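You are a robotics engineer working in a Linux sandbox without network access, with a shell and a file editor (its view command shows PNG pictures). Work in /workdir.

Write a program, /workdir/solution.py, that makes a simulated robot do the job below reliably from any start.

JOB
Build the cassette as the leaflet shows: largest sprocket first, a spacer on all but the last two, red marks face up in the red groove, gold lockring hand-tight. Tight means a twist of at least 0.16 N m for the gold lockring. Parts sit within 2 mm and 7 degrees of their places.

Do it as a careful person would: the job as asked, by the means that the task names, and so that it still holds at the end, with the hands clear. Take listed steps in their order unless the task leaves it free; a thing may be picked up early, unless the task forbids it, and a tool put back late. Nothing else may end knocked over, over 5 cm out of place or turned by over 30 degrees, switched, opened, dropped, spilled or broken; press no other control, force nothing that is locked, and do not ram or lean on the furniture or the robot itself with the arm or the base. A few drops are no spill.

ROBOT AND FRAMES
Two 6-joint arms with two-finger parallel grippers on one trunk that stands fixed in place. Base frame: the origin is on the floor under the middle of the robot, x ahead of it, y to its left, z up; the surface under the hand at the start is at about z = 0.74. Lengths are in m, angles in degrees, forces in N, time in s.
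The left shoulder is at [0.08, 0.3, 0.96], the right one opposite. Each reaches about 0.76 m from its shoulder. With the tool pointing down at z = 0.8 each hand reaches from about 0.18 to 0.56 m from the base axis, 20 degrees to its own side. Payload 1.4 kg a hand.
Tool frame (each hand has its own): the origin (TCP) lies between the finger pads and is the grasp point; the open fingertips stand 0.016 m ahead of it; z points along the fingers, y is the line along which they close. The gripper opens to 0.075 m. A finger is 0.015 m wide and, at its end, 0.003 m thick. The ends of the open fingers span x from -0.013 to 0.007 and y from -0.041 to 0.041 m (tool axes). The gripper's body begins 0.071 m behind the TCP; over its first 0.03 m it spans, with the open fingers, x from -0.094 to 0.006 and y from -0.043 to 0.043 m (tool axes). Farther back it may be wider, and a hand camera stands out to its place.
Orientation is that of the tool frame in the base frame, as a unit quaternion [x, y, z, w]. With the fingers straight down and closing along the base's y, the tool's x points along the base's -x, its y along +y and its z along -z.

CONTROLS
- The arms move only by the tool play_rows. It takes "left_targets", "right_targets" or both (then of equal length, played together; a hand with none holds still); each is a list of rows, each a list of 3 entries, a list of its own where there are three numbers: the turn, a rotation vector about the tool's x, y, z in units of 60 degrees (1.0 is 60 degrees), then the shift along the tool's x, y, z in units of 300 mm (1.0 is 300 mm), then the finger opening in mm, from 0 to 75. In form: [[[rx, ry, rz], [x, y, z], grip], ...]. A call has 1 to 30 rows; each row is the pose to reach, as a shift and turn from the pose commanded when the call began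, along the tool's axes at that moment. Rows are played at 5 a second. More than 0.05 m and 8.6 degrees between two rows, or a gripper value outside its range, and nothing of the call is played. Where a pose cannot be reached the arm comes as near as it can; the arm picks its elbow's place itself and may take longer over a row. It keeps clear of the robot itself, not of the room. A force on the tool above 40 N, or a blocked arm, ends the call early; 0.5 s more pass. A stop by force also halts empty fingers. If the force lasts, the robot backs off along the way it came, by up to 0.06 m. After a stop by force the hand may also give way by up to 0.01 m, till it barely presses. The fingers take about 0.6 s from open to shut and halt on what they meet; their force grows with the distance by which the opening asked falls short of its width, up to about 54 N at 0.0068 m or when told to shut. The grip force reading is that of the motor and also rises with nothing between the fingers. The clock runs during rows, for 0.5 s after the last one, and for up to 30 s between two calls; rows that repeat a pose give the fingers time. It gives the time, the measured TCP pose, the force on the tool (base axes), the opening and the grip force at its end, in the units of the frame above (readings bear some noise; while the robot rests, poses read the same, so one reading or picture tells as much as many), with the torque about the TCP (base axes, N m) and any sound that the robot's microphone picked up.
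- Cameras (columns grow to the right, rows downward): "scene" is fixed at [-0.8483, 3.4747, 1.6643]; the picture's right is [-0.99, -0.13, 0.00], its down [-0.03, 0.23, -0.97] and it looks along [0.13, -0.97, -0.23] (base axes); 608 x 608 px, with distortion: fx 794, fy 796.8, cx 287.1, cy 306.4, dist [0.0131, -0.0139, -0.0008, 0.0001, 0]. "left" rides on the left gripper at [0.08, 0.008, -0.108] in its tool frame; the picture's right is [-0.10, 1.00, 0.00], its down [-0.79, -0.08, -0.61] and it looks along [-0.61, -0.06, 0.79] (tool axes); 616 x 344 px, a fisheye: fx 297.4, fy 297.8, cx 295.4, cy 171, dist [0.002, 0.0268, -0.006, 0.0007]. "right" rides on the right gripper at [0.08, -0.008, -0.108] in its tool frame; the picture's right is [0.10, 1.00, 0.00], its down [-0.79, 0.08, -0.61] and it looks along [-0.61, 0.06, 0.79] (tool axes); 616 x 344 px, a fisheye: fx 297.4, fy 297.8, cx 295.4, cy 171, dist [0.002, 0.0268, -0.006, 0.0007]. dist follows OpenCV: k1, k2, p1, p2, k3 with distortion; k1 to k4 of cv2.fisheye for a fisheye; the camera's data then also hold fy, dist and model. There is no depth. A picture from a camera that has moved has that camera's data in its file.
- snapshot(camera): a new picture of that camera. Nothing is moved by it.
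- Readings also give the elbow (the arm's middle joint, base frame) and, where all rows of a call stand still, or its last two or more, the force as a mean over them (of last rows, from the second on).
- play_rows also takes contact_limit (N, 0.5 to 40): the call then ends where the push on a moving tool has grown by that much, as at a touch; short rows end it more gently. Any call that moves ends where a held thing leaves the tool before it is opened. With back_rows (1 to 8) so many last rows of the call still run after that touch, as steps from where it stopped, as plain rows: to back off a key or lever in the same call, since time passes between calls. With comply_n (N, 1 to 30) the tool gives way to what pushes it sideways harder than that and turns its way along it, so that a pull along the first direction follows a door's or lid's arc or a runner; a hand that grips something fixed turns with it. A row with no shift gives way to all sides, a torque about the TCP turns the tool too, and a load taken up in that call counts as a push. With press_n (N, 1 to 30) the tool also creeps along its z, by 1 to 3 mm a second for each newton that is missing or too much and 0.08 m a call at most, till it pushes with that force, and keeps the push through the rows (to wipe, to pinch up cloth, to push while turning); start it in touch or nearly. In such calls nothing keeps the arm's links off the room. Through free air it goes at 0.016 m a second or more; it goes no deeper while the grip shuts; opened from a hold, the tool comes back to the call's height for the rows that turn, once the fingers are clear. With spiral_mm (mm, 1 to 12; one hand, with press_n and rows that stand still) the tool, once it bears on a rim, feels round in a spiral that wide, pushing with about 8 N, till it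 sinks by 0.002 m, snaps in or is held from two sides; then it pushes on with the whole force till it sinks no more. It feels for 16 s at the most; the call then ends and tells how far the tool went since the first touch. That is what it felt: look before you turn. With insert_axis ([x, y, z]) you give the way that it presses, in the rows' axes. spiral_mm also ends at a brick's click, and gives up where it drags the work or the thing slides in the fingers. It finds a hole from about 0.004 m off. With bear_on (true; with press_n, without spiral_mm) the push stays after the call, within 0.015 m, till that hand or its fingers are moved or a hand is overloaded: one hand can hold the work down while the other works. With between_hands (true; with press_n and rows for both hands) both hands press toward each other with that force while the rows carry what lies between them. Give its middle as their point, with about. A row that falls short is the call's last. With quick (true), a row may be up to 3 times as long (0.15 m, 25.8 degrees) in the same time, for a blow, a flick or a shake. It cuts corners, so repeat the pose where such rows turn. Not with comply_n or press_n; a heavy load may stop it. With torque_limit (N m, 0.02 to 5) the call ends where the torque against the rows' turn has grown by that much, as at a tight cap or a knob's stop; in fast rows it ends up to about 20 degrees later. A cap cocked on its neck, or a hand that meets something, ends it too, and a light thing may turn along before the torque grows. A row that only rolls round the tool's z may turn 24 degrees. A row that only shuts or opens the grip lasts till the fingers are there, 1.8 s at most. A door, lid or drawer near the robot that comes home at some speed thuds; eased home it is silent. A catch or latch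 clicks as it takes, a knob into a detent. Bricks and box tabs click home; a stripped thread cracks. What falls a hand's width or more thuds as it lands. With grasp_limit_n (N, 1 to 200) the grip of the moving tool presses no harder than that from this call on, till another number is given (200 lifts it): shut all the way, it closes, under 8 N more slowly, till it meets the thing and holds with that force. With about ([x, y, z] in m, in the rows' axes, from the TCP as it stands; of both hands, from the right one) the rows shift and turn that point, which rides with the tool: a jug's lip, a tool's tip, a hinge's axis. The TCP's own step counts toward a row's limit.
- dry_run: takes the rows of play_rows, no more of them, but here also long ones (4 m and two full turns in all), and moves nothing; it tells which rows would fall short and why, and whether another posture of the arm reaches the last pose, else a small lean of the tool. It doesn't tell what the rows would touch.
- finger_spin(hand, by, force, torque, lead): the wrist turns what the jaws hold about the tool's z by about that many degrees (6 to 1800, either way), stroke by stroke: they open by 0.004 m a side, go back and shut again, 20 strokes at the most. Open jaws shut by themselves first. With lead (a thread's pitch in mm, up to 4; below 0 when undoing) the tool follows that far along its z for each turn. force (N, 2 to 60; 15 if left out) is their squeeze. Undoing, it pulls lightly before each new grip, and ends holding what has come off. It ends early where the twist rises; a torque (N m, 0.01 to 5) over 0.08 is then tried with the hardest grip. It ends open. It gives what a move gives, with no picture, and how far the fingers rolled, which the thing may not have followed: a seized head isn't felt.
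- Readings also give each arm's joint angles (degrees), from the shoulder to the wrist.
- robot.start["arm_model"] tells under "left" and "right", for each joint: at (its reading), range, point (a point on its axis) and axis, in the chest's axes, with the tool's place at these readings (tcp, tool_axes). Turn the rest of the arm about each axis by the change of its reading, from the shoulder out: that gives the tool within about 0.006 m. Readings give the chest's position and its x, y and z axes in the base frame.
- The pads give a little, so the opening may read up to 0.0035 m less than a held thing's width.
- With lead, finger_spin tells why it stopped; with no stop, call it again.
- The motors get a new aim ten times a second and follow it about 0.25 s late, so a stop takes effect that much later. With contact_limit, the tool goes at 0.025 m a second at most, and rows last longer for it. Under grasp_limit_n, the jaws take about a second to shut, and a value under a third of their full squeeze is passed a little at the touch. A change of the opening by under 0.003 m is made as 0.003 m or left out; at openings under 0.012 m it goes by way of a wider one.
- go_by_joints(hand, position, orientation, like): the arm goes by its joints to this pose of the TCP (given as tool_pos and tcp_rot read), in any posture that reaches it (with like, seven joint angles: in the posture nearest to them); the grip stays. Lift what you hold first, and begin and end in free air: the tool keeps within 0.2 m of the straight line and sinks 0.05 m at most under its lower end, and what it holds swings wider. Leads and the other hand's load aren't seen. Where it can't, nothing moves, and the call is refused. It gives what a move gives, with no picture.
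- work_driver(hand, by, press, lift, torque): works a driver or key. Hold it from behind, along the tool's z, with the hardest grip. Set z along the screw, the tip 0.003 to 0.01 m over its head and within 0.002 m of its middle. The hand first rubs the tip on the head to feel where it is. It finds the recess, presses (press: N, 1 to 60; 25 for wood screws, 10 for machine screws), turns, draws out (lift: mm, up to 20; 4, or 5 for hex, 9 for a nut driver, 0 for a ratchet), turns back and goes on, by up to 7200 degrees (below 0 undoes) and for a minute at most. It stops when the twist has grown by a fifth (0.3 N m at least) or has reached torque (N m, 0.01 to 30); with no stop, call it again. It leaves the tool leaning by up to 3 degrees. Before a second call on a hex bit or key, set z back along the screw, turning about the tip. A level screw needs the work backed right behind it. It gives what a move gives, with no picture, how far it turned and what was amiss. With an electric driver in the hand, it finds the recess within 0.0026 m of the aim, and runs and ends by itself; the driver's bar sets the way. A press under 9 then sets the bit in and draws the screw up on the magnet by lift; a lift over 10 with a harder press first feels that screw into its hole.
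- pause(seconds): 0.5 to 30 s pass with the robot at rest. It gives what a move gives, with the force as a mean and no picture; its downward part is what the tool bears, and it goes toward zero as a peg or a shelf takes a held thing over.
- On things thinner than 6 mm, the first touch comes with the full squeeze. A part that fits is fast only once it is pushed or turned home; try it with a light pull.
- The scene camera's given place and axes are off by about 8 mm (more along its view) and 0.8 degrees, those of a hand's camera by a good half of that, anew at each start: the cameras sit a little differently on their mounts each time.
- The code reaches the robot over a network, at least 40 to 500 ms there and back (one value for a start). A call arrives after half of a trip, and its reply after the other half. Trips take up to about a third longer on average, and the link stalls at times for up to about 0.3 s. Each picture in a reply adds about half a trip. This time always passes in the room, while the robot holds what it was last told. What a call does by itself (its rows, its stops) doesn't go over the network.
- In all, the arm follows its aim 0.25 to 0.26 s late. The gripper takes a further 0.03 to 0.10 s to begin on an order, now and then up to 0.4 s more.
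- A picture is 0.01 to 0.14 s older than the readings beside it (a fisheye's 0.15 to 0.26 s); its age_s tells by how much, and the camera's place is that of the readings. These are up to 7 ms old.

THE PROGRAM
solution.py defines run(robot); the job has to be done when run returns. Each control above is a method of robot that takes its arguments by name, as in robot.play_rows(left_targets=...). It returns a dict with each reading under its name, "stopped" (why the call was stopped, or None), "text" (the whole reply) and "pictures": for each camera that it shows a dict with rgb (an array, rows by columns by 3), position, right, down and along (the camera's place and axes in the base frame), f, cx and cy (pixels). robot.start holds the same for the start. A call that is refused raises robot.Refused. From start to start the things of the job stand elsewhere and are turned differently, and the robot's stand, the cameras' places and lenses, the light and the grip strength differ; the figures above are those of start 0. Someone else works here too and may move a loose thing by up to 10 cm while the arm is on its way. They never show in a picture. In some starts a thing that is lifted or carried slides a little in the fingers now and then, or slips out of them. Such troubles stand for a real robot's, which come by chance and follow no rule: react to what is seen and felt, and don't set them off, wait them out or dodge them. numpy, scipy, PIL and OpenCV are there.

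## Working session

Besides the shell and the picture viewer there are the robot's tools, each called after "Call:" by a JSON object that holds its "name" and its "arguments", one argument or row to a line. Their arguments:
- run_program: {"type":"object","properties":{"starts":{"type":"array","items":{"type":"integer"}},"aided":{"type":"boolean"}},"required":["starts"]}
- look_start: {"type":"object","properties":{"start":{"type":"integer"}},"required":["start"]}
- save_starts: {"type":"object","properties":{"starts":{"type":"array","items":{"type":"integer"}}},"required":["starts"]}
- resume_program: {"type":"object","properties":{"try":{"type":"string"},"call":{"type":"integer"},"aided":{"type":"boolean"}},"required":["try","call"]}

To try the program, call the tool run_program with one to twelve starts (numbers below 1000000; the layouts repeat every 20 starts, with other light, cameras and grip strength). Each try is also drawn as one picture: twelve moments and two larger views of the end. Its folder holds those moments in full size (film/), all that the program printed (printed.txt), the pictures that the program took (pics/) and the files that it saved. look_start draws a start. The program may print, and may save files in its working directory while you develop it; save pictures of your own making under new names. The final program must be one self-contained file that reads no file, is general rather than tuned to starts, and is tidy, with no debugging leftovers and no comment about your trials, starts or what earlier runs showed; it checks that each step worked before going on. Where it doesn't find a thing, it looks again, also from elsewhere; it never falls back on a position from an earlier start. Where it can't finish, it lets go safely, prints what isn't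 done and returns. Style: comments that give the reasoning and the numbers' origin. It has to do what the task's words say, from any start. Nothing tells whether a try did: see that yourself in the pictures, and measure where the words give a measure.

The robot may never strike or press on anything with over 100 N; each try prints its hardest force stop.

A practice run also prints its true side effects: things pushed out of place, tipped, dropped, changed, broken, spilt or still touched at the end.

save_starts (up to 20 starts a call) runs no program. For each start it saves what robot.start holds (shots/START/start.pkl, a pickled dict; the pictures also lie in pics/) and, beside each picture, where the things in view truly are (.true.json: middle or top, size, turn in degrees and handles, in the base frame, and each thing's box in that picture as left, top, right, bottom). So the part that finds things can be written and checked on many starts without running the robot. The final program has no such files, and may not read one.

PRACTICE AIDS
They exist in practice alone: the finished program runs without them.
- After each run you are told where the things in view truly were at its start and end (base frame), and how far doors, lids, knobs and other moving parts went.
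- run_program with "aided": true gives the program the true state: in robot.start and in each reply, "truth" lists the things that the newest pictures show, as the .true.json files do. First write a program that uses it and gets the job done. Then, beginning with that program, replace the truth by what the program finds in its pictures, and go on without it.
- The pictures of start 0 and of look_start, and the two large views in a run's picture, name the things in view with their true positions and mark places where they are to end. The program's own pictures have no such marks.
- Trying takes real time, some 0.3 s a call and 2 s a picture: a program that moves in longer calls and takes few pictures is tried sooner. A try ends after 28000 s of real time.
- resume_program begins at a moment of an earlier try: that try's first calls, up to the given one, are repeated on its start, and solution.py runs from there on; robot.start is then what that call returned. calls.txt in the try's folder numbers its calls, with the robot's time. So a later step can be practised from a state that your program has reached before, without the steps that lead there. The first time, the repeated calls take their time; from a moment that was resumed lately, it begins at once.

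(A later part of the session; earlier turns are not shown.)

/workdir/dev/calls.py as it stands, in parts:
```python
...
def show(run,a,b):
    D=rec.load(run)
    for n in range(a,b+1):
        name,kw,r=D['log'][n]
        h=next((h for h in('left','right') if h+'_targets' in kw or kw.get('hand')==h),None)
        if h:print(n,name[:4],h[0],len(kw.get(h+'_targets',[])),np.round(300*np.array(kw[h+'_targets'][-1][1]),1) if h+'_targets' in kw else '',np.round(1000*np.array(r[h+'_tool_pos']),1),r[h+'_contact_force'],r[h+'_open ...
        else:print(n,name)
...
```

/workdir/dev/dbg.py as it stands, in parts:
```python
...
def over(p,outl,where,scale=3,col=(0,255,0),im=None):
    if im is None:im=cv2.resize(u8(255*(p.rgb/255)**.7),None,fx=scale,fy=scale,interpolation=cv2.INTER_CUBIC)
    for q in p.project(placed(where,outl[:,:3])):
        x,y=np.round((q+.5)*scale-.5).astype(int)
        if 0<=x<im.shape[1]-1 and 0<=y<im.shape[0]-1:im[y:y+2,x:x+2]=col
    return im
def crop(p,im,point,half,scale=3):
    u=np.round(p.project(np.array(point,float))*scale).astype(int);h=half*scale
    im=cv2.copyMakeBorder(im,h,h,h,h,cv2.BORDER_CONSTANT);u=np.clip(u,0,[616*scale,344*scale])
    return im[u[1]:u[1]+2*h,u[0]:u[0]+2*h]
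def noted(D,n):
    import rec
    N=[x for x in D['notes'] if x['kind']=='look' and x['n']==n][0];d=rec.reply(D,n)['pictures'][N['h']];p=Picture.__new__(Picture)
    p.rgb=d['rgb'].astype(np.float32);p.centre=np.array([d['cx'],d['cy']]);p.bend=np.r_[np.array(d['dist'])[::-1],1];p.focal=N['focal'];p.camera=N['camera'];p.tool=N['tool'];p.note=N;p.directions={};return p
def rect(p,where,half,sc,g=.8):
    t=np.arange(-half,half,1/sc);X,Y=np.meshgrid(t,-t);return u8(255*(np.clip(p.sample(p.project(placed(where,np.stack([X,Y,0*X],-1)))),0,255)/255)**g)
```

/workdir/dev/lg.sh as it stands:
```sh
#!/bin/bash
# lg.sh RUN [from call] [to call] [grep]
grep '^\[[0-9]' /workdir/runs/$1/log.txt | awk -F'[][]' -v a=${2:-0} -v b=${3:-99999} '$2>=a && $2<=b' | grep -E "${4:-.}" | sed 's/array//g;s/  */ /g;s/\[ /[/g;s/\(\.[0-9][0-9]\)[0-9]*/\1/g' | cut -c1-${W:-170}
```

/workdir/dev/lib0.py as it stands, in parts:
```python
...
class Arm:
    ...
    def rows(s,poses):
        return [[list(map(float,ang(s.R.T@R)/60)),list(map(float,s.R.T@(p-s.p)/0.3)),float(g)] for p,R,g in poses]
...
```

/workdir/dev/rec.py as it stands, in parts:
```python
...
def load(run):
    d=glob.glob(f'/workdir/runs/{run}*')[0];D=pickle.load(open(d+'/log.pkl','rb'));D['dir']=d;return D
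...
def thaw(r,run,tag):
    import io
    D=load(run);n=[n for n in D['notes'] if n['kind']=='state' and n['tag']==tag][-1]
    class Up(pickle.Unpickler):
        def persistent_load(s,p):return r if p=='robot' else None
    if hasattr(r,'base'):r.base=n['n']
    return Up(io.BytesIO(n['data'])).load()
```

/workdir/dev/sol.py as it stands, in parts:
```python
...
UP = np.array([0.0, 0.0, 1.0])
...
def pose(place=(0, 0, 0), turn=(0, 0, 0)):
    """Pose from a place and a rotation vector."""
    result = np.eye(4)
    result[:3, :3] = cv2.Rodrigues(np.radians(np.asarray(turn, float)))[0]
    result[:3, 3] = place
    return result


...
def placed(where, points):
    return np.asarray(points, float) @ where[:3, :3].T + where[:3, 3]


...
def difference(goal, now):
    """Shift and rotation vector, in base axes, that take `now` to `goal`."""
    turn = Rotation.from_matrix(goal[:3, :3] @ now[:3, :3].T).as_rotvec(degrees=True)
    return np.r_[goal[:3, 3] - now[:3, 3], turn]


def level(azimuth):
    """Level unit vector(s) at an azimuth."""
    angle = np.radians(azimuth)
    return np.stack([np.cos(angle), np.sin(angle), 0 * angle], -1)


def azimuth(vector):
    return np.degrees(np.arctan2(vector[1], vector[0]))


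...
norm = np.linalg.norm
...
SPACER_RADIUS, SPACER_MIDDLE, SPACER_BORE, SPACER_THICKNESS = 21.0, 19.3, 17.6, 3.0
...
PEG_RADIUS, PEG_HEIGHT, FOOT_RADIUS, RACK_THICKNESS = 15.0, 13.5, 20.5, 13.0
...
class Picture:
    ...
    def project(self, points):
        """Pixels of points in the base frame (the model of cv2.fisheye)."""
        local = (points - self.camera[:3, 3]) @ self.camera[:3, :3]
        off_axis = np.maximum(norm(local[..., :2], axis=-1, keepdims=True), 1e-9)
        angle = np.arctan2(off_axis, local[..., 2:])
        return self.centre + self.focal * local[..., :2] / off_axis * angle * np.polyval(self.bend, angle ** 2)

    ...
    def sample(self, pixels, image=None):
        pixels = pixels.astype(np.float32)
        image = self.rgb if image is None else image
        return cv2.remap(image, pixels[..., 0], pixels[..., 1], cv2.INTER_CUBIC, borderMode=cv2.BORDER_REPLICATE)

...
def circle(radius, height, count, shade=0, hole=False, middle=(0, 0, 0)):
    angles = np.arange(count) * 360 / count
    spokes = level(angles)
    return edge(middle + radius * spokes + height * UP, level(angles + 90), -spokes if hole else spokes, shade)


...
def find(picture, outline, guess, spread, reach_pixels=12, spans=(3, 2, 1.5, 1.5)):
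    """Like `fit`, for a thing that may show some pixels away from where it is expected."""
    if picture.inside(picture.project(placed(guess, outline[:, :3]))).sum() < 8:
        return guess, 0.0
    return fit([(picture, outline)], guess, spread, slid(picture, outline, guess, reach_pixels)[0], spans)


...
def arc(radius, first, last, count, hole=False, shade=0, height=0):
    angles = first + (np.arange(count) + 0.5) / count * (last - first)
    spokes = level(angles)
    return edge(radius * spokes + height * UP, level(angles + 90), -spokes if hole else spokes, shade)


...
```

View /workdir/view/a.png

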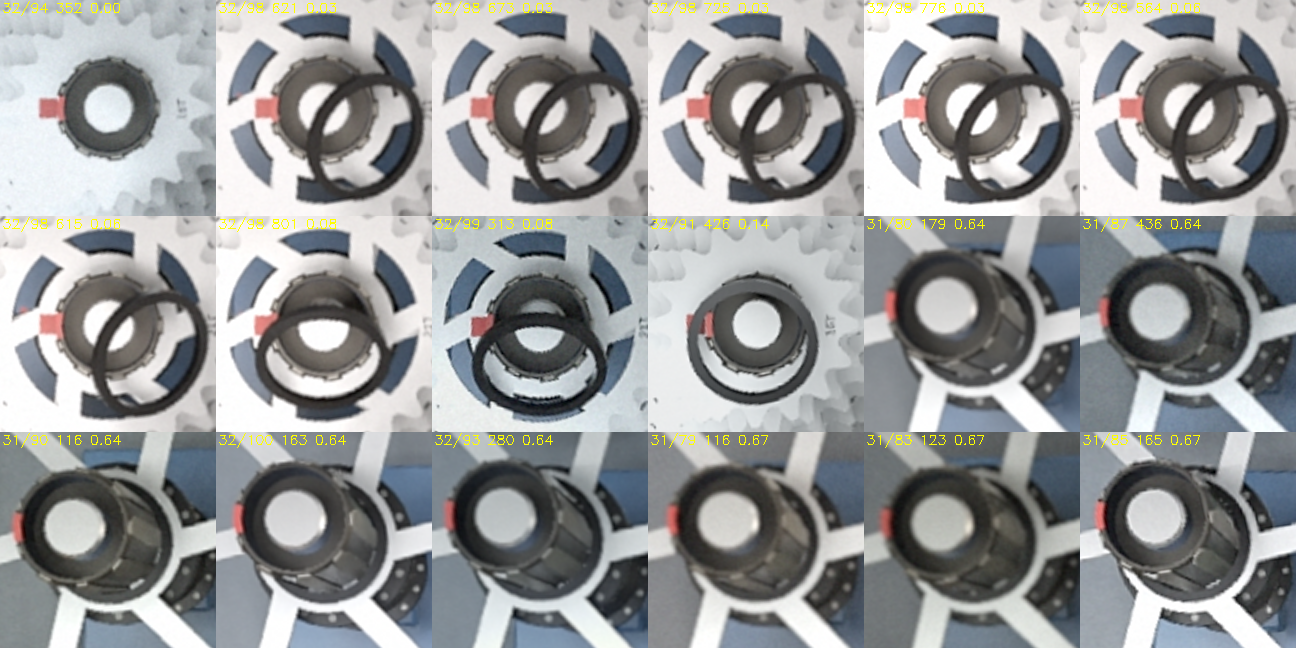

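```bash
cd /workdir; W=190 dev/lg.sh 032_start99 236 345 | grep -v "route\|mark\|at pick\|gripped\|lifted\|firm"; python - <<'E'
import sys,pickle;sys.path[:0]=['/workdir/dev']
out=pickle.load(open('/tmp/seat.pkl','rb'))
print([(r[1],r[2],r[5]) for r in out if r[0].endswith('99')])
E
```

```text
[240] watch [12.25 60.53 44.64 62.36 43.59 105.2 ] 20 148
[242] see_hub [0.75 -0.12 2.25 0.52 0.28 -0.03] 0.54 0.94 -4.1
[245] held [-0.82 -0.85 6.18 2.12 -0.85 -0. ] 0.36 kin [-0.36 -1.55 -0.52 1.88 -0.94 -0.03] [0.1 0.3 -0.2]
[247] held [-0.16 -0.14 -16.3 -0.94 3.41 0.3 ] 0.52 kin [-1.85 1.43 0.64 -0.76 3.75 0.02] [2.9 -1.4 0.6]
[247] height [1.69 -1.61 -16.92]
[248] down -17.9 aim -22.6 -22.6 [-0.4 0.8 1.2] [0. 0.02 -0.04]
[252] SEATED spacer 0.19 [('cassette spa', [0.0, 0.0, -22.0], -96.0, 0)]
[252] STATE done6
[262] watch [22.96 46.35 57.93 37.2 72.06 99.84] 1 154
[264] see_hub [0.24 0.88 0.52 0.28 -0.38 0.43] 0.94 1.0 -3.2
[267] held [0.93 -3.13 6.81 -2.23 0.94 -0. ] 0.8 kin [0.13 -2.92 1.53 -1.83 0.51 0.02] [-0.5 0.3 0.1]
[270] held [-0.04 -0.8 -1.73 3.03 -1.61 -1.4 ] 0.9 kin [0.49 -1.47 0.15 0.91 -0.06 -0.6 ] [1.2 1.4 0.3]
[270] height [-0.45 0.74 -1.89]
[271] raised [0.02 1.05 16.27] [1. 0.4 -1.1]
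[273] held [0.01 -0.03 11.04 0.18 0.03 -1. ] 0.85 kin [0.18 -0.45 -0.05 0.19 0.19 -1.05] [0.4 -0.1 -0.4]
[276] held [-0.44 0.11 -12.33 -1.03 -1.97 0.71] 0.57 kin [0.2 -0.14 0.39 -0.65 -2.22 0.73] [1.1 2. 0.4]
[276] height [-0.64 0.24 -12.73]
[277] down -17.9 aim -19.6 -19.6 [-0.8 0.7 0.5] [-0.01 0.04 -0.13]
[281] SEATED 21-tooth sprocket [-0.06 0.16 0. -0.3 -0.21 0.04] 0.76 [('twenty-one-t', [0.0, 0.0, -20.0], 90.0, 0)]
[281] STATE done7
[281] heading 20 right [-79.41 -122.69 -153.63]
[283] peg [2.7 0.65 -0.35 -0.01 -0. 0. ] 0.96 0.3
[291] watch [19.6 54.42 48.72 45.01 59.11 111.02] 15 164
[293] see_hub [-0.35 0.75 1.1 -0.09 -0.16 0.01] 0.7 1.0 -2.6
[297] held [-3.17 3.92 0.3 -1.68 -1.86 -0.06] 0.58 kin [-2.57 4.46 -6.11 -1.6 -1.81 -0. ] [0.3 -0.2 0. ]
[299] held [-3.22 0.3 -5.92 -0.64 0. 0.03] 0.47 kin [0.14 0.36 -0.2 -1.09 0.18 -0.01] [-2.1 -2.7 4.7]
[299] height [-3.36 -0.03 -5.72]
[300] raised [-0.67 1. 13.55] [-0.5 0. -0.7]
[302] held [0.95 16.74 -5.22 2.8 0.35 -0.1 ] 0.41 kin [1.16 16.55 -14.95 2.79 0.22 -0. ] [0.5 0.4 0.1]
[305] held [-3.93 -8.8 -10.74 -0. 1.15 0.02] 0.43 kin [-2.05 -6.41 4.88 0.33 1.03 -0.01] [0.7 0.1 0.4]
[305] height [-1.81 -2.43 -15.61]
[306] down -15.0 aim -17.8 -17.8 [-0.6 -0.3 -0.2] [-0.05 -0.01 -0.01]
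[310] SEATED spacer 1.08 [('cassette spa', [0.0, -13.0, -6.0], -67.0, 39)]
[310] TROUBLE the spacer isn't seen on the stack None
[311] STATE t311
[311] scan [512.11 -20.63 918.77] 1 164
[313] see_hub [0.22 1.28 1.16 0.48 -0.26 0.09] 0.74 0.75 4.1
[313] SEATED spacer 0.9 [('cassette spa', [0.0, -13.0, -6.0], -67.0, 39)]
[313] on top 0.65 [-0.02 -4.88 4.44 1.96 3.11 0.18]
[314] pick_up 195 51 13 right True True 1.0 42 True [0.62 -0.34 -0.71] 45
[316] approach 0.38 [-6.92 1.08 -17.37 1.51 1.56 -0.06]
[320] taken 37.1 42.0 21.5 [2.61 2.58 -1.5 0.47 -1.02 0.45]
[321] TROUBLE the spacer doesn't come up with the fingers None
[324] STATE t324
[324] scan [512.11 -20.63 918.77] 0 169
[326] see_hub [0.32 0.92 1.71 0.13 -0.34 0.13] 0.85 1.0 -4.2
[326] SEATED spacer 0.17 [('cassette spa', [1.0, -3.0, -6.0], -53.0, 35)]
[326] STATE done8
[335] watch [15.74 44.72 56.4 46.95 69.37 92.82] 1 166
[337] see_hub [0.43 -0.45 -0.03 -0.04 -0.28 0.13] 0.96 1.0 -0.9
[340] held [0.68 -2.02 5.49 0.14 0.33 -2.89] 0.95 kin [0.21 -2.72 -0.7 0.09 0.03 -3.15] [-0.8 0.7 0.4]
[343] held [0.14 -1.98 3.92 -1.52 -2.16 -0.2 ] 0.95 kin [0.5 0.46 1.08 0.21 -0.49 0.05] [-0.3 1.4 3.1]
[343] height [-0.32 -2.49 2.84]
[344] raised [-0.28 -0.96 16.21] [-0.3 -1. -0.2]
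[(126, -33.2, "0.25 [('cass"), (206, -28.400000000000002, "0.24 [('cass"), (313, -18.8, "0.9 [('casse"), (326, -18.8, "0.17 [('cass"), (464, -14.0, "0.26 [('cass"), (510, -9.2, "0.28 [('cass")]
```

```bash
cd /workdir; python - <<'E'
import sys,pickle;sys.path[:0]=['/workdir/dev']
import sol,dbg;from sol import *
out=pickle.load(open('/tmp/seat.pkl','rb'));ims=[]
for run,n,top,p,seat,txt in out:
    if (run[-2:],n) in (('99',326),('99',464),('99',510),('91',426)) or (run[-2:]=='97' and top>-20):
        def ring(r):return p.sample(p.project(placed(seat,r*level(np.arange(0,360,10))))[None])[0].mean(-1)
        i,o=ring(SPACER_MIDDLE),ring(SPACER_RADIUS+1.8)
        f,s=find(p,circle(SPACER_RADIUS,0,48,-1),seat,(1,1,1,1,1,.01),3)
        print(run,n,np.round([np.median(i)/np.median(o),np.percentile(i,85)/np.median(o),np.percentile(o,15)/np.median(o),np.mean(i<0.55*o),s,norm(difference(f,seat)[:2])],2))
        im=dbg.rect(p,seat,36,4);cv2.circle(im,(144,144),84,(0,255,0),1);ims.append(im)
dbg.show(ims,4)
E
```

```text
032_start91 426 [1.   1.16 0.25 0.14 0.25 0.62]
032_start97 272 [0.21 0.31 0.9  1.   1.   0.18]
032_start97 383 [0.2  0.29 0.92 0.94 0.81 0.55]
032_start97 431 [0.22 0.31 0.82 1.   1.   0.46]
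032_start99 326 [0.17 0.82 0.67 0.67 0.62 1.77]
032_start99 464 [0.26 0.37 0.94 1.   0.42 0.41]
032_start99 510 [0.23 0.32 0.91 1.   1.   0.71]
```

View /workdir/view/a.png

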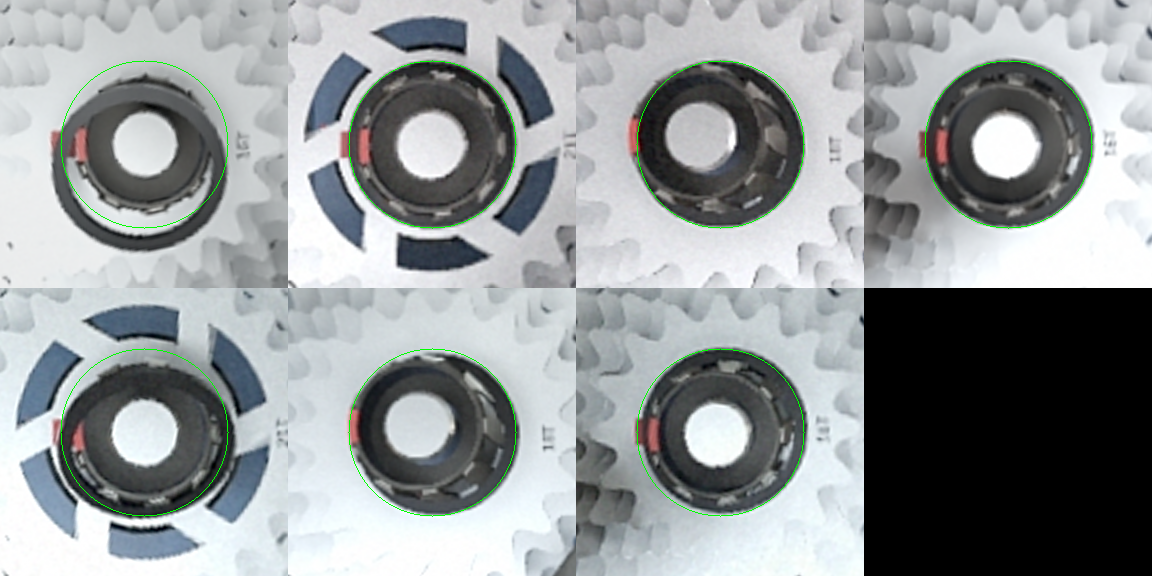

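```bash
cd /workdir; python - <<'E'
import sys,pickle;sys.path[:0]=['/workdir/dev']
import sol,dbg;from sol import *
out=pickle.load(open('/tmp/seat.pkl','rb'));rows=[]
for run,n,top,p,seat,txt in out:
    def ring(r):return p.sample(p.project(placed(seat,r*level(np.arange(0,360,10))))[None])[0].mean(-1)
    i=np.min([ring(r) for r in (SPACER_MIDDLE-1,SPACER_MIDDLE,SPACER_MIDDLE+1)],0);o=np.median(ring(SPACER_RADIUS+1.8))
    rows.append((np.percentile(i,85)/o,np.percentile(i,90)/o,np.mean(i>.45*o),np.median(ring(SPACER_MIDDLE))/o,run,n,top))
rows.sort(key=lambda r:-r[0])
for r in rows[:20]:print(np.round(r[:4],2),r[4:])
E
```

```text
[1.16 1.19 0.75 1.  ] ('032_start91', 426, -9.2)
[1.1  1.1  1.   0.95] ('032_start94', 352, -9.2)
[0.98 1.03 0.92 0.98] ('032_start98', 621, -18.8)
[0.96 1.02 0.89 1.  ] ('032_start98', 801, -18.8)
[0.95 1.01 0.92 0.96] ('032_start98', 725, -18.8)
[0.94 0.97 0.94 0.95] ('032_start98', 615, -18.8)
[0.91 0.94 0.81 0.88] ('032_start99', 313, -18.8)
[0.89 0.96 0.92 0.93] ('032_start98', 673, -18.8)
[0.89 0.93 0.92 0.93] ('032_start98', 776, -18.8)
[0.86 0.92 0.92 0.9 ] ('032_start98', 564, -18.8)
[0.72 0.78 0.25 0.17] ('032_start99', 326, -18.8)
[0.53 0.65 0.39 0.4 ] ('031_start89', 166, -33.2)
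[0.5  0.74 0.19 0.37] ('031_start83', 123, -33.2)
[0.49 0.5  0.28 0.39] ('032_start98', 127, -33.2)
[0.49 0.89 0.31 0.4 ] ('032_start96', 116, -33.2)
[0.44 0.9  0.17 0.35] ('031_start86', 153, -33.2)
[0.44 0.47 0.14 0.32] ('032_start100', 523, -9.2)
[0.44 0.45 0.08 0.3 ] ('032_start101', 358, -9.2)
[0.44 0.82 0.11 0.37] ('031_start85', 165, -33.2)
[0.44 0.45 0.11 0.4 ] ('032_start100', 303, -18.8)
```

```bash
cd /workdir; W=150 dev/lg.sh 032_start93 100 275 "heading|peg|gripped|TROUBLE|firm" | head -40; python - <<'E'
import sys,pickle;sys.path[:0]=['/workdir/dev']
import sol,dbg,rec;from sol import *
class R:pass
run='032_start93';D=rec.load(run);b,_=rec.thaw(R(),run,'done1');ims=[]
peg=[q for q in b.board.pegs if q[1]>0 and q[0]<-120][0];print(b.board.pegs)
for n in (105,121):
    p=dbg.noted(D,n);where=pose(placed(b.board.hub,peg));o=circle(PEG_RADIUS,0,48,1)
    f,s=find(p,o,where,(4,4,1.5,.3,.3,.01),16)
    im=dbg.over(p,o,where,col=(255,0,0));im=dbg.over(p,o,f,im=im);ims.append(dbg.crop(p,im,where[:3,3],100))
dbg.show(ims,2)
E
```

```text
[103] heading -35 left [-154.04 124.44 -153.4 ]
[105] peg [-5.47 3.17 6.26 -0.15 -0.14 -0. ] 0.65 0.2
[108] gripped 38.4 0.0 [-0.5 -0.82 -0.41 -0.02 0.14 -0.13]
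[111] firm 33.4 0.0
[111] TROUBLE the spacer isn't in the fingers None
[119] heading -45 left [-154.04 124.44 -153.4 ]
[121] peg [-2.27 3.22 6.52 -0.28 -0.29 -0. ] 0.67 0.24
[126] gripped 38.4 0.1 [0.77 -0.55 -1.55 -0.22 -0.31 0.09]
[129] firm 33.4 0.1
[129] TROUBLE the spacer isn't in the fingers None
[167] heading -40 left [-154.04 124.44 -153.4 ]
[169] peg [-2.57 0.4 6.04 -0.35 -0.35 0. ] 0.81 0.23
[176] gripped 38.19 0.1 [1.22 -0.65 2.49 -0.03 -0.12 0.01]
[179] firm 33.2 0.1
[179] TROUBLE the spacer isn't in the fingers None
[187] heading -50 left [-154.04 124.44 -153.4 ]
[189] peg [-0.92 2.57 6.03 -0.41 -0.27 0. ] 0.81 0.26
[195] gripped 38.19 0.1 [-0.85 0. -1.03 -0.03 0.21 0.22]
[198] firm 33.2 0.1
[198] TROUBLE the spacer isn't in the fingers None
[238] heading -50 left [-154.04 124.44 -153.4 ]
[240] peg [-1.32 0.72 6.08 -0.41 -0.28 0. ] 0.77 0.26
[247] gripped 37.8 0.0 [-1.78 0.52 -0.05 -0.18 -0.16 0.11]
[250] firm 32.80 0.0
[250] TROUBLE the spacer isn't in the fingers None
[258] heading -15 left [-154.04 124.44 -153.4 ]
[260] peg [-1.99 -6.18 4.47 0.15 -0.41 -0. ] 0.58 0.39
[264] gripped 39.4 8.2 [1.22 0.05 -0.37 -0.14 -0.42 0.21]
[267] firm 38.80 32.8
[array([-156.31, -120.09, -153.28]), array([ -78.87,  123.77, -153.65]), array([ -81.62, -120.97, -153.61]), array([-154.04,  124.44, -153.4 ]), array([  -6.63, -121.65, -153.94]), array([  -3.81,  123.07, -153.75]), array([-144.91,   43.91, -153.11])]
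```

View /workdir/view/a.png

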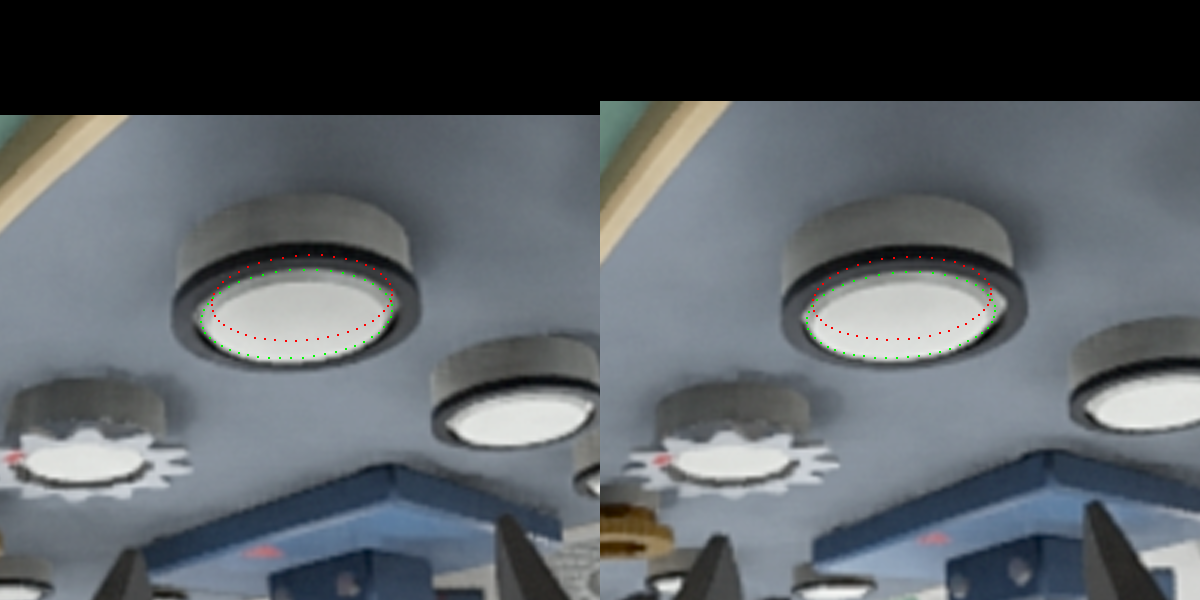

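```bash
cd /workdir; sed -n 8,46p src/d_fit.py; sed -n 20,25p src/e_shapes.py; cat > dev/peg.py <<'E'
import sys,re,glob,pickle;sys.path[:0]=['/workdir/dev']
import rec,sol,dbg;from sol import *
class R:pass
sol.say=lambda *a:None
out=[]
for d in sorted(glob.glob('runs/03[12]_*')):
    run=d[5:];D=rec.load(run);tag=None;L=[l for l in open(d+'/log.txt') if l[0]=='[' and l[1].isdigit()];pg=None
    for i,l in enumerate(L):
        m=re.match(r'\[(\d+)\] STATE (\S+)',l)
        if m:tag=m.group(2)
        n=re.findall(r'-?\d+\.?\d*(?:e-?\d+)?',l)
        if ' heading ' in l:pg=np.array(n[2:5],float)
        if re.match(r'\[\d+\] peg ',l) and tag.startswith('done') and pg is not None:
            res='?'
            for x in L[i+1:i+8]:
                if 'TROUBLE' in x:res='stick' if 'sticks' in x else 'empty' if 'in the fingers' in x else 'other';break
                if ' watch ' in x:res='ok';break
            g=next((x for x in L[i+1:i+3] if ' gripped ' in x),None);g=None if g is None else [float(v) for v in re.findall(r'-?\d+\.?\d*(?:e-?\d+)?',g)][1:6]
            b,_=rec.thaw(R(),run,tag);out.append((run,int(n[0]),pg,placed(b.board.hub,pg),dbg.noted(D,int(n[0])),res,g,np.array(n[1:4],float),float(n[7])))
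pickle.dump(out,open('/tmp/peg.pkl','wb'));print(len(out))
E
timeout 500 python dev/peg.py
```

```text
# -1 where it is the darker one, 0 where that depends on the light.

def edge(points, tangents, outward, shade):
    points = np.asarray(points, float)
    return np.c_[points, unit(tangents) + 0 * points, unit(outward) + 0 * points, np.full(len(points), shade)]


def stroke(start, end, count, outward, shade=0):
    shares = (np.arange(count) + 0.5)[:, None] / count
    return edge(start + shares * np.subtract(end, start), np.subtract(end, start), outward, shade)


def circle(radius, height, count, shade=0, hole=False, middle=(0, 0, 0)):
    angles = np.arange(count) * 360 / count
    spokes = level(angles)
    return edge(middle + radius * spokes + height * UP, level(angles + 90), -spokes if hole else spokes, shade)


def outline_in(picture, outline, where):
    """Pixels of the outline, and the edges' normals in the picture."""
    points = placed(where, outline[:, :3])
    pixels = picture.project(points)
    along = unit(picture.project(points + 0.1 * outline[:, 3:6] @ where[:3, :3].T) - pixels + 1e-9)
    out = picture.project(points + 0.1 * outline[:, 6:9] @ where[:3, :3].T) - pixels
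    normals = along[:, ::-1] * (1, -1)
    return pixels, normals * np.where((normals * out).sum(1) < 0, -1, 1)[:, None]


def edge_strengths(picture, pixels, normals, shades, span):
    """Offsets along the normals, and how sharply the colour changes at each."""
    offsets = np.arange(-span - 0.75, span + 0.76, 0.25)
    lines = pixels[:, None] + offsets[:, None] * normals[:, None]
    sideways = 0.8 * normals[:, None, ::-1] * (1, -1)
    colours = sum(picture.sample(lines + k * sideways) for k in (-1, 0, 1)) / 3
    change = colours[:, 6:] - colours[:, :-6]
    strength = norm(change, axis=2)
    return offsets[3:-3], np.where(shades[:, None] * change.sum(2) <= 0, strength, 0)


def arc(radius, first, last, count, hole=False, shade=0, height=0):
    angles = first + (np.arange(count) + 0.5) / count * (last - first)
    spokes = level(angles)
    return edge(radius * spokes + height * UP, level(angles + 90), -spokes if hole else spokes, shade)


71
```

```bash
cd /workdir; cat > dev/peg2.py <<'E'
import sys,pickle;sys.path[:0]=['/workdir/dev']
import sol,dbg;from sol import *
out=pickle.load(open('/tmp/peg.pkl','rb'));rows=[];ims=[]
O=np.vstack([arc(PEG_RADIUS,-60,60,16,shade=1,height=0.5),arc(SPACER_BORE,130,230,12,shade=1),arc(SPACER_RADIUS,-95,95,28,shade=-1),arc(SPACER_RADIUS,100,260,24,shade=-1,height=-SPACER_THICKNESS)])
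for run,n,pg,place,p,res,g,old,sup in out:
    where=pose(place-.5*UP,azimuth(place-p.camera[:3,3])*UP)
    f,s=find(p,O,where,(4,4,1.5,.3,.3,.01),16)
    f2,s2=find(p,O,where,(4,4,5,.3,.3,.01),16)
    d=difference(f,where)[:3];fw=where[:3,0]
    rows.append((run[-3:],n,round(pg[0]/75),'L' if pg[1]>0 else 'R',res,old,sup,d,s,difference(f2,where)[2],g,(d-old)@fw))
    if len(ims)<12 and (n%6==3 or run[-2:]=='93'and n<110):ims.append(dbg.crop(p,dbg.over(p,O,f),place,50))
rows.sort(key=lambda r:(r[3],r[2],r[0]))
for r in rows:print(*r[:5],'old z',round(r[5][2],1),r[6],'new z',round(r[7][2],1),round(r[8],2),'free',round(r[9],1),'dahead',round(r[11],1),'| grip',r[10] and (r[10][0],r[10][1],round(r[10][4],1)),'rel',r[10] and round(r[5][2]+r[10][4]-r[7][2],1))
dbg.show(ims,4)
E
timeout 500 python dev/peg2.py
```

```text
100 143 -2 L ok old z 2.8 0.92 new z 2.1 0.84 free 2.2 dahead 1.4 | grip (39.699999999999996, 16.0, -0.5) rel 0.3
101 97 -2 L ok old z 0.5 0.96 new z 0.9 0.95 free 1.0 dahead -1.0 | grip (40.0, 8.8, -0.3) rel -0.7
102 133 -2 L ok old z 0.1 0.98 new z 0.9 0.94 free 0.9 dahead -1.4 | grip (39.800000000000004, 15.1, -1.1) rel -1.8
t91 139 -2 L ok old z 1.9 1.0 new z 1.8 0.86 free 1.9 dahead 0.2 | grip (39.699999999999996, 11.9, 0.8) rel 1.0
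t92 98 -2 L ok old z 0.6 0.92 new z 1.5 1.0 free 1.5 dahead -1.6 | grip (39.800000000000004, 18.0, 0.2) rel -0.6
t93 105 -2 L empty old z 6.3 0.65 new z 3.0 1.0 free 3.0 dahead 9.1 | grip (38.4, 0.0, -0.4) rel 2.9
t94 96 -2 L ok old z 0.9 0.94 new z 1.5 1.0 free 1.5 dahead -1.4 | grip (39.9, 11.4, -0.4) rel -1.0
t95 99 -2 L ok old z 0.7 0.96 new z 0.2 0.82 free 0.3 dahead 0.6 | grip (39.6, 10.5, -0.2) rel 0.2
t96 96 -2 L ok old z 0.5 0.96 new z 0.9 0.94 free 0.9 dahead -0.9 | grip (39.699999999999996, 17.3, -0.6) rel -1.0
t97 101 -2 L ok old z 1.2 0.98 new z 1.9 0.82 free 2.0 dahead -1.5 | grip (39.6, 15.3, -0.3) rel -1.1
t98 105 -2 L ok old z 1.0 0.94 new z 1.5 1.0 free 1.6 dahead -1.2 | grip (41.4, 37.8, 1.3) rel 0.7
t99 106 -2 L ok old z 1.1 0.96 new z 1.7 0.99 free 1.8 dahead -1.3 | grip (39.4, 18.0, -0.1) rel -0.7
100 236 -1 L ok old z 1.9 0.94 new z 2.8 0.26 free 4.0 dahead -4.9 | grip (39.4, 8.9, -0.7) rel -1.5
101 192 -1 L ok old z 0.8 0.98 new z 1.2 0.85 free 1.3 dahead -0.8 | grip (39.4, 7.5, -0.9) rel -1.3
102 225 -1 L ok old z 0.5 0.9 new z 1.4 0.85 free 1.4 dahead -1.6 | grip (39.0, 13.7, 0.4) rel -0.4
t91 237 -1 L ok old z 2.1 0.98 new z 1.6 0.39 free 2.0 dahead -1.2 | grip (39.1, 12.4, -0.4) rel 0.0
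t92 198 -1 L ok old z 1.0 1.0 new z 1.8 0.89 free 1.9 dahead -1.6 | grip (39.4, 7.8, -1.0) rel -1.7
t93 357 -1 L empty old z 5.6 0.73 new z 2.1 0.98 free 2.1 dahead 9.2 | grip None rel None
t94 190 -1 L ok old z 0.3 0.96 new z 1.1 0.92 free 1.1 dahead -1.6 | grip (39.300000000000004, 15.2, -1.3) rel -2.1
t95 195 -1 L ok old z 1.1 0.94 new z 0.9 0.74 free 0.9 dahead 0.4 | grip (39.1, 10.8, -0.5) rel -0.3
t96 192 -1 L ok old z 0.4 0.94 new z 1.1 0.9 free 1.1 dahead -1.4 | grip (39.4, 11.5, -1.4) rel -2.0
t97 198 -1 L ok old z 1.3 0.94 new z 2.0 0.75 free 2.1 dahead -1.3 | grip (39.199999999999996, 8.7, 1.1) rel 0.4
t98 485 -1 L ok old z 1.2 0.92 new z 1.8 0.99 free 1.8 dahead -1.2 | grip (39.5, 11.5, -0.7) rel -1.3
t99 231 -1 L ok old z 1.1 0.96 new z 1.8 0.82 free 1.9 dahead -1.6 | grip (39.1, 11.9, 0.2) rel -0.5
100 329 0 L stick old z 1.5 0.98 new z 0.7 0.91 free 0.7 dahead 1.3 | grip (39.4, 16.5, -0.3) rel 0.5
101 293 0 L ok old z 0.6 0.96 new z 0.9 0.9 free 0.9 dahead -0.6 | grip (39.4, 7.8, -0.9) rel -1.2
102 318 0 L stick old z 1.1 0.96 new z 2.0 1.0 free 2.1 dahead -1.7 | grip (39.800000000000004, 15.4, -1.2) rel -2.2
t91 342 0 L ok old z 2.0 1.0 new z 1.5 0.9 free 1.6 dahead 0.7 | grip (39.4, 9.9, 1.4) rel 1.9
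t92 293 0 L ok old z 0.4 0.96 new z 1.1 0.94 free 1.1 dahead -1.3 | grip (39.800000000000004, 9.6, 0.5) rel -0.1
t93 521 0 L ok old z -0.2 0.98 new z -0.2 0.85 free -0.2 dahead -0.1 | grip (39.199999999999996, 6.4, 0.9) rel 0.9
t94 282 0 L ok old z -0.3 0.94 new z 0.1 0.92 free 0.1 dahead -0.9 | grip (39.6, 10.1, -1.0) rel -1.4
t95 292 0 L ok old z 1.3 0.9 new z 0.5 0.9 free 0.5 dahead 1.3 | grip (39.800000000000004, 10.4, -1.4) rel -0.6
t96 289 0 L ok old z 0.2 0.98 new z 0.6 0.81 free 0.6 dahead -0.9 | grip (39.4, 8.9, 0.6) rel 0.2
t97 298 0 L stick old z 0.6 0.96 new z 1.3 1.0 free 1.3 dahead -1.2 | grip (39.6, 15.0, -0.9) rel -1.5
t98 854 0 L other old z 0.3 0.92 new z 0.9 1.0 free 0.9 dahead -1.0 | grip None rel None
t99 444 0 L ok old z 1.0 0.96 new z 1.6 0.96 free 1.6 dahead -1.2 | grip (39.4, 17.9, -1.6) rel -2.1
100 189 -2 R ok old z 2.4 0.96 new z 2.9 0.98 free 3.0 dahead -0.9 | grip (39.4, 14.3, 0.3) rel -0.2
101 148 -2 R ok old z 0.6 0.96 new z 0.9 0.92 free 1.0 dahead -0.7 | grip (39.4, 5.3, -0.0) rel -0.3
102 178 -2 R ok old z 1.2 0.98 new z 1.8 0.98 free 1.8 dahead -1.3 | grip (39.4, 9.8, 1.1) rel 0.4
t91 191 -2 R ok old z 0.8 1.0 new z 1.6 0.95 free 1.6 dahead -1.5 | grip (39.4, 11.5, 0.4) rel -0.4
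t92 151 -2 R ok old z 0.4 1.0 new z 0.7 0.88 free 0.7 dahead -0.6 | grip (39.4, 6.9, 0.1) rel -0.2
t93 305 -2 R ok old z -0.6 0.96 new z -1.0 0.99 free -1.0 dahead 0.6 | grip (39.199999999999996, 7.3, 0.5) rel 0.8
t94 142 -2 R ok old z 0.4 0.98 new z 0.8 0.9 free 0.8 dahead -0.7 | grip (39.300000000000004, 7.0, 0.5) rel 0.2
t95 145 -2 R ok old z 0.5 0.98 new z 1.0 0.96 free 1.0 dahead -1.1 | grip (39.800000000000004, 11.5, -2.0) rel -2.6
t96 147 -2 R ok old z -0.9 0.98 new z -0.1 0.95 free -0.1 dahead -1.5 | grip (39.4, 17.7, -0.5) rel -1.3
t97 151 -2 R ok old z 0.2 0.96 new z 0.9 0.84 free 0.9 dahead -1.4 | grip (39.199999999999996, 8.3, -0.7) rel -1.4
t98 436 -2 R ok old z 0.1 0.96 new z 0.3 0.92 free 0.3 dahead -0.6 | grip (39.1, 9.8, 0.5) rel 0.2
t99 151 -2 R ok old z -0.7 0.98 new z -0.1 0.96 free -0.1 dahead -1.2 | grip (39.4, 12.1, -0.1) rel -0.7
100 282 -1 R ok old z 2.0 1.0 new z 2.6 0.86 free 2.7 dahead -1.1 | grip (39.4, 15.0, -1.1) rel -1.7
101 248 -1 R ok old z 0.0 1.0 new z 0.4 0.88 free 0.4 dahead -0.8 | grip (39.4, 8.7, -0.6) rel -0.9
102 272 -1 R ok old z -0.0 1.0 new z 0.7 0.91 free 0.7 dahead -1.4 | grip (39.0, 14.2, 0.9) rel 0.1
t91 286 -1 R ok old z 0.8 1.0 new z 1.6 0.91 free 1.7 dahead -1.6 | grip (39.1, 11.9, -0.0) rel -0.8
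t92 243 -1 R ok old z -0.0 1.0 new z 0.3 0.85 free 0.3 dahead -0.8 | grip (39.4, 8.5, 0.1) rel -0.2
t93 470 -1 R ok old z -0.5 1.0 new z -0.5 0.95 free -0.6 dahead -0.1 | grip (39.199999999999996, 7.0, -0.4) rel -0.4
t94 236 -1 R ok old z 0.4 1.0 new z 0.6 0.91 free 0.6 dahead -0.4 | grip (39.300000000000004, 14.0, 0.3) rel 0.2
t95 246 -1 R ok old z 0.4 0.96 new z 0.7 0.92 free 0.7 dahead -0.6 | grip (39.1, 11.7, 0.3) rel -0.0
t96 239 -1 R ok old z -0.8 0.98 new z 0.1 0.95 free 0.1 dahead -1.7 | grip (39.0, 7.0, -0.6) rel -1.5
t97 244 -1 R ok old z -0.3 0.96 new z 0.4 0.81 free 0.4 dahead -1.5 | grip (39.0, 13.5, 1.1) rel 0.3
t98 529 -1 R ok old z -0.3 0.98 new z 0.1 0.91 free 0.1 dahead -0.8 | grip (39.0, 14.7, -0.8) rel -1.2
t99 283 -1 R ok old z -0.4 0.96 new z 0.3 0.88 free 0.3 dahead -1.3 | grip (39.1, 11.6, -1.4) rel -2.1
100 499 0 R ok old z 0.5 0.98 new z 0.7 1.0 free 0.7 dahead -0.4 | grip (39.1, 7.1, 0.7) rel 0.6
101 338 0 R ok old z -0.3 0.92 new z -0.4 1.0 free -0.4 dahead -0.0 | grip (39.4, 6.4, -0.5) rel -0.4
102 431 0 R ok old z -2.0 1.0 new z -1.5 1.0 free -1.5 dahead -1.0 | grip (41.300000000000004, 29.2, -1.2) rel -1.7
t91 392 0 R ok old z 0.1 0.96 new z 0.8 1.0 free 0.8 dahead -1.3 | grip (41.2, 28.9, 0.3) rel -0.4
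t92 342 0 R ok old z -0.1 0.96 new z 0.3 1.0 free 0.3 dahead -0.8 | grip (41.300000000000004, 23.9, -1.2) rel -1.5
t93 566 0 R ok old z 0.7 0.96 new z 0.9 0.99 free 1.0 dahead -0.6 | grip (40.0, 13.1, 0.6) rel 0.4
t94 331 0 R ok old z -0.2 0.96 new z 0.0 0.99 free -0.0 dahead -0.5 | grip (41.099999999999994, 20.4, 0.2) rel 0.0
t95 340 0 R ok old z -0.6 0.94 new z -0.3 1.0 free -0.3 dahead -0.8 | grip (41.4, 26.6, -1.2) rel -1.6
t96 334 0 R ok old z -1.1 0.98 new z -0.4 0.98 free -0.4 dahead -1.2 | grip (39.4, 8.2, 0.2) rel -0.4
t97 408 0 R ok old z -0.8 0.9 new z -0.1 0.98 free -0.1 dahead -1.4 | grip (39.699999999999996, 16.1, -0.7) rel -1.4
t99 490 0 R ok old z 0.4 0.9 new z 1.1 1.0 free 1.2 dahead -1.3 | grip (39.4, 9.0, 0.6) rel -0.1
```

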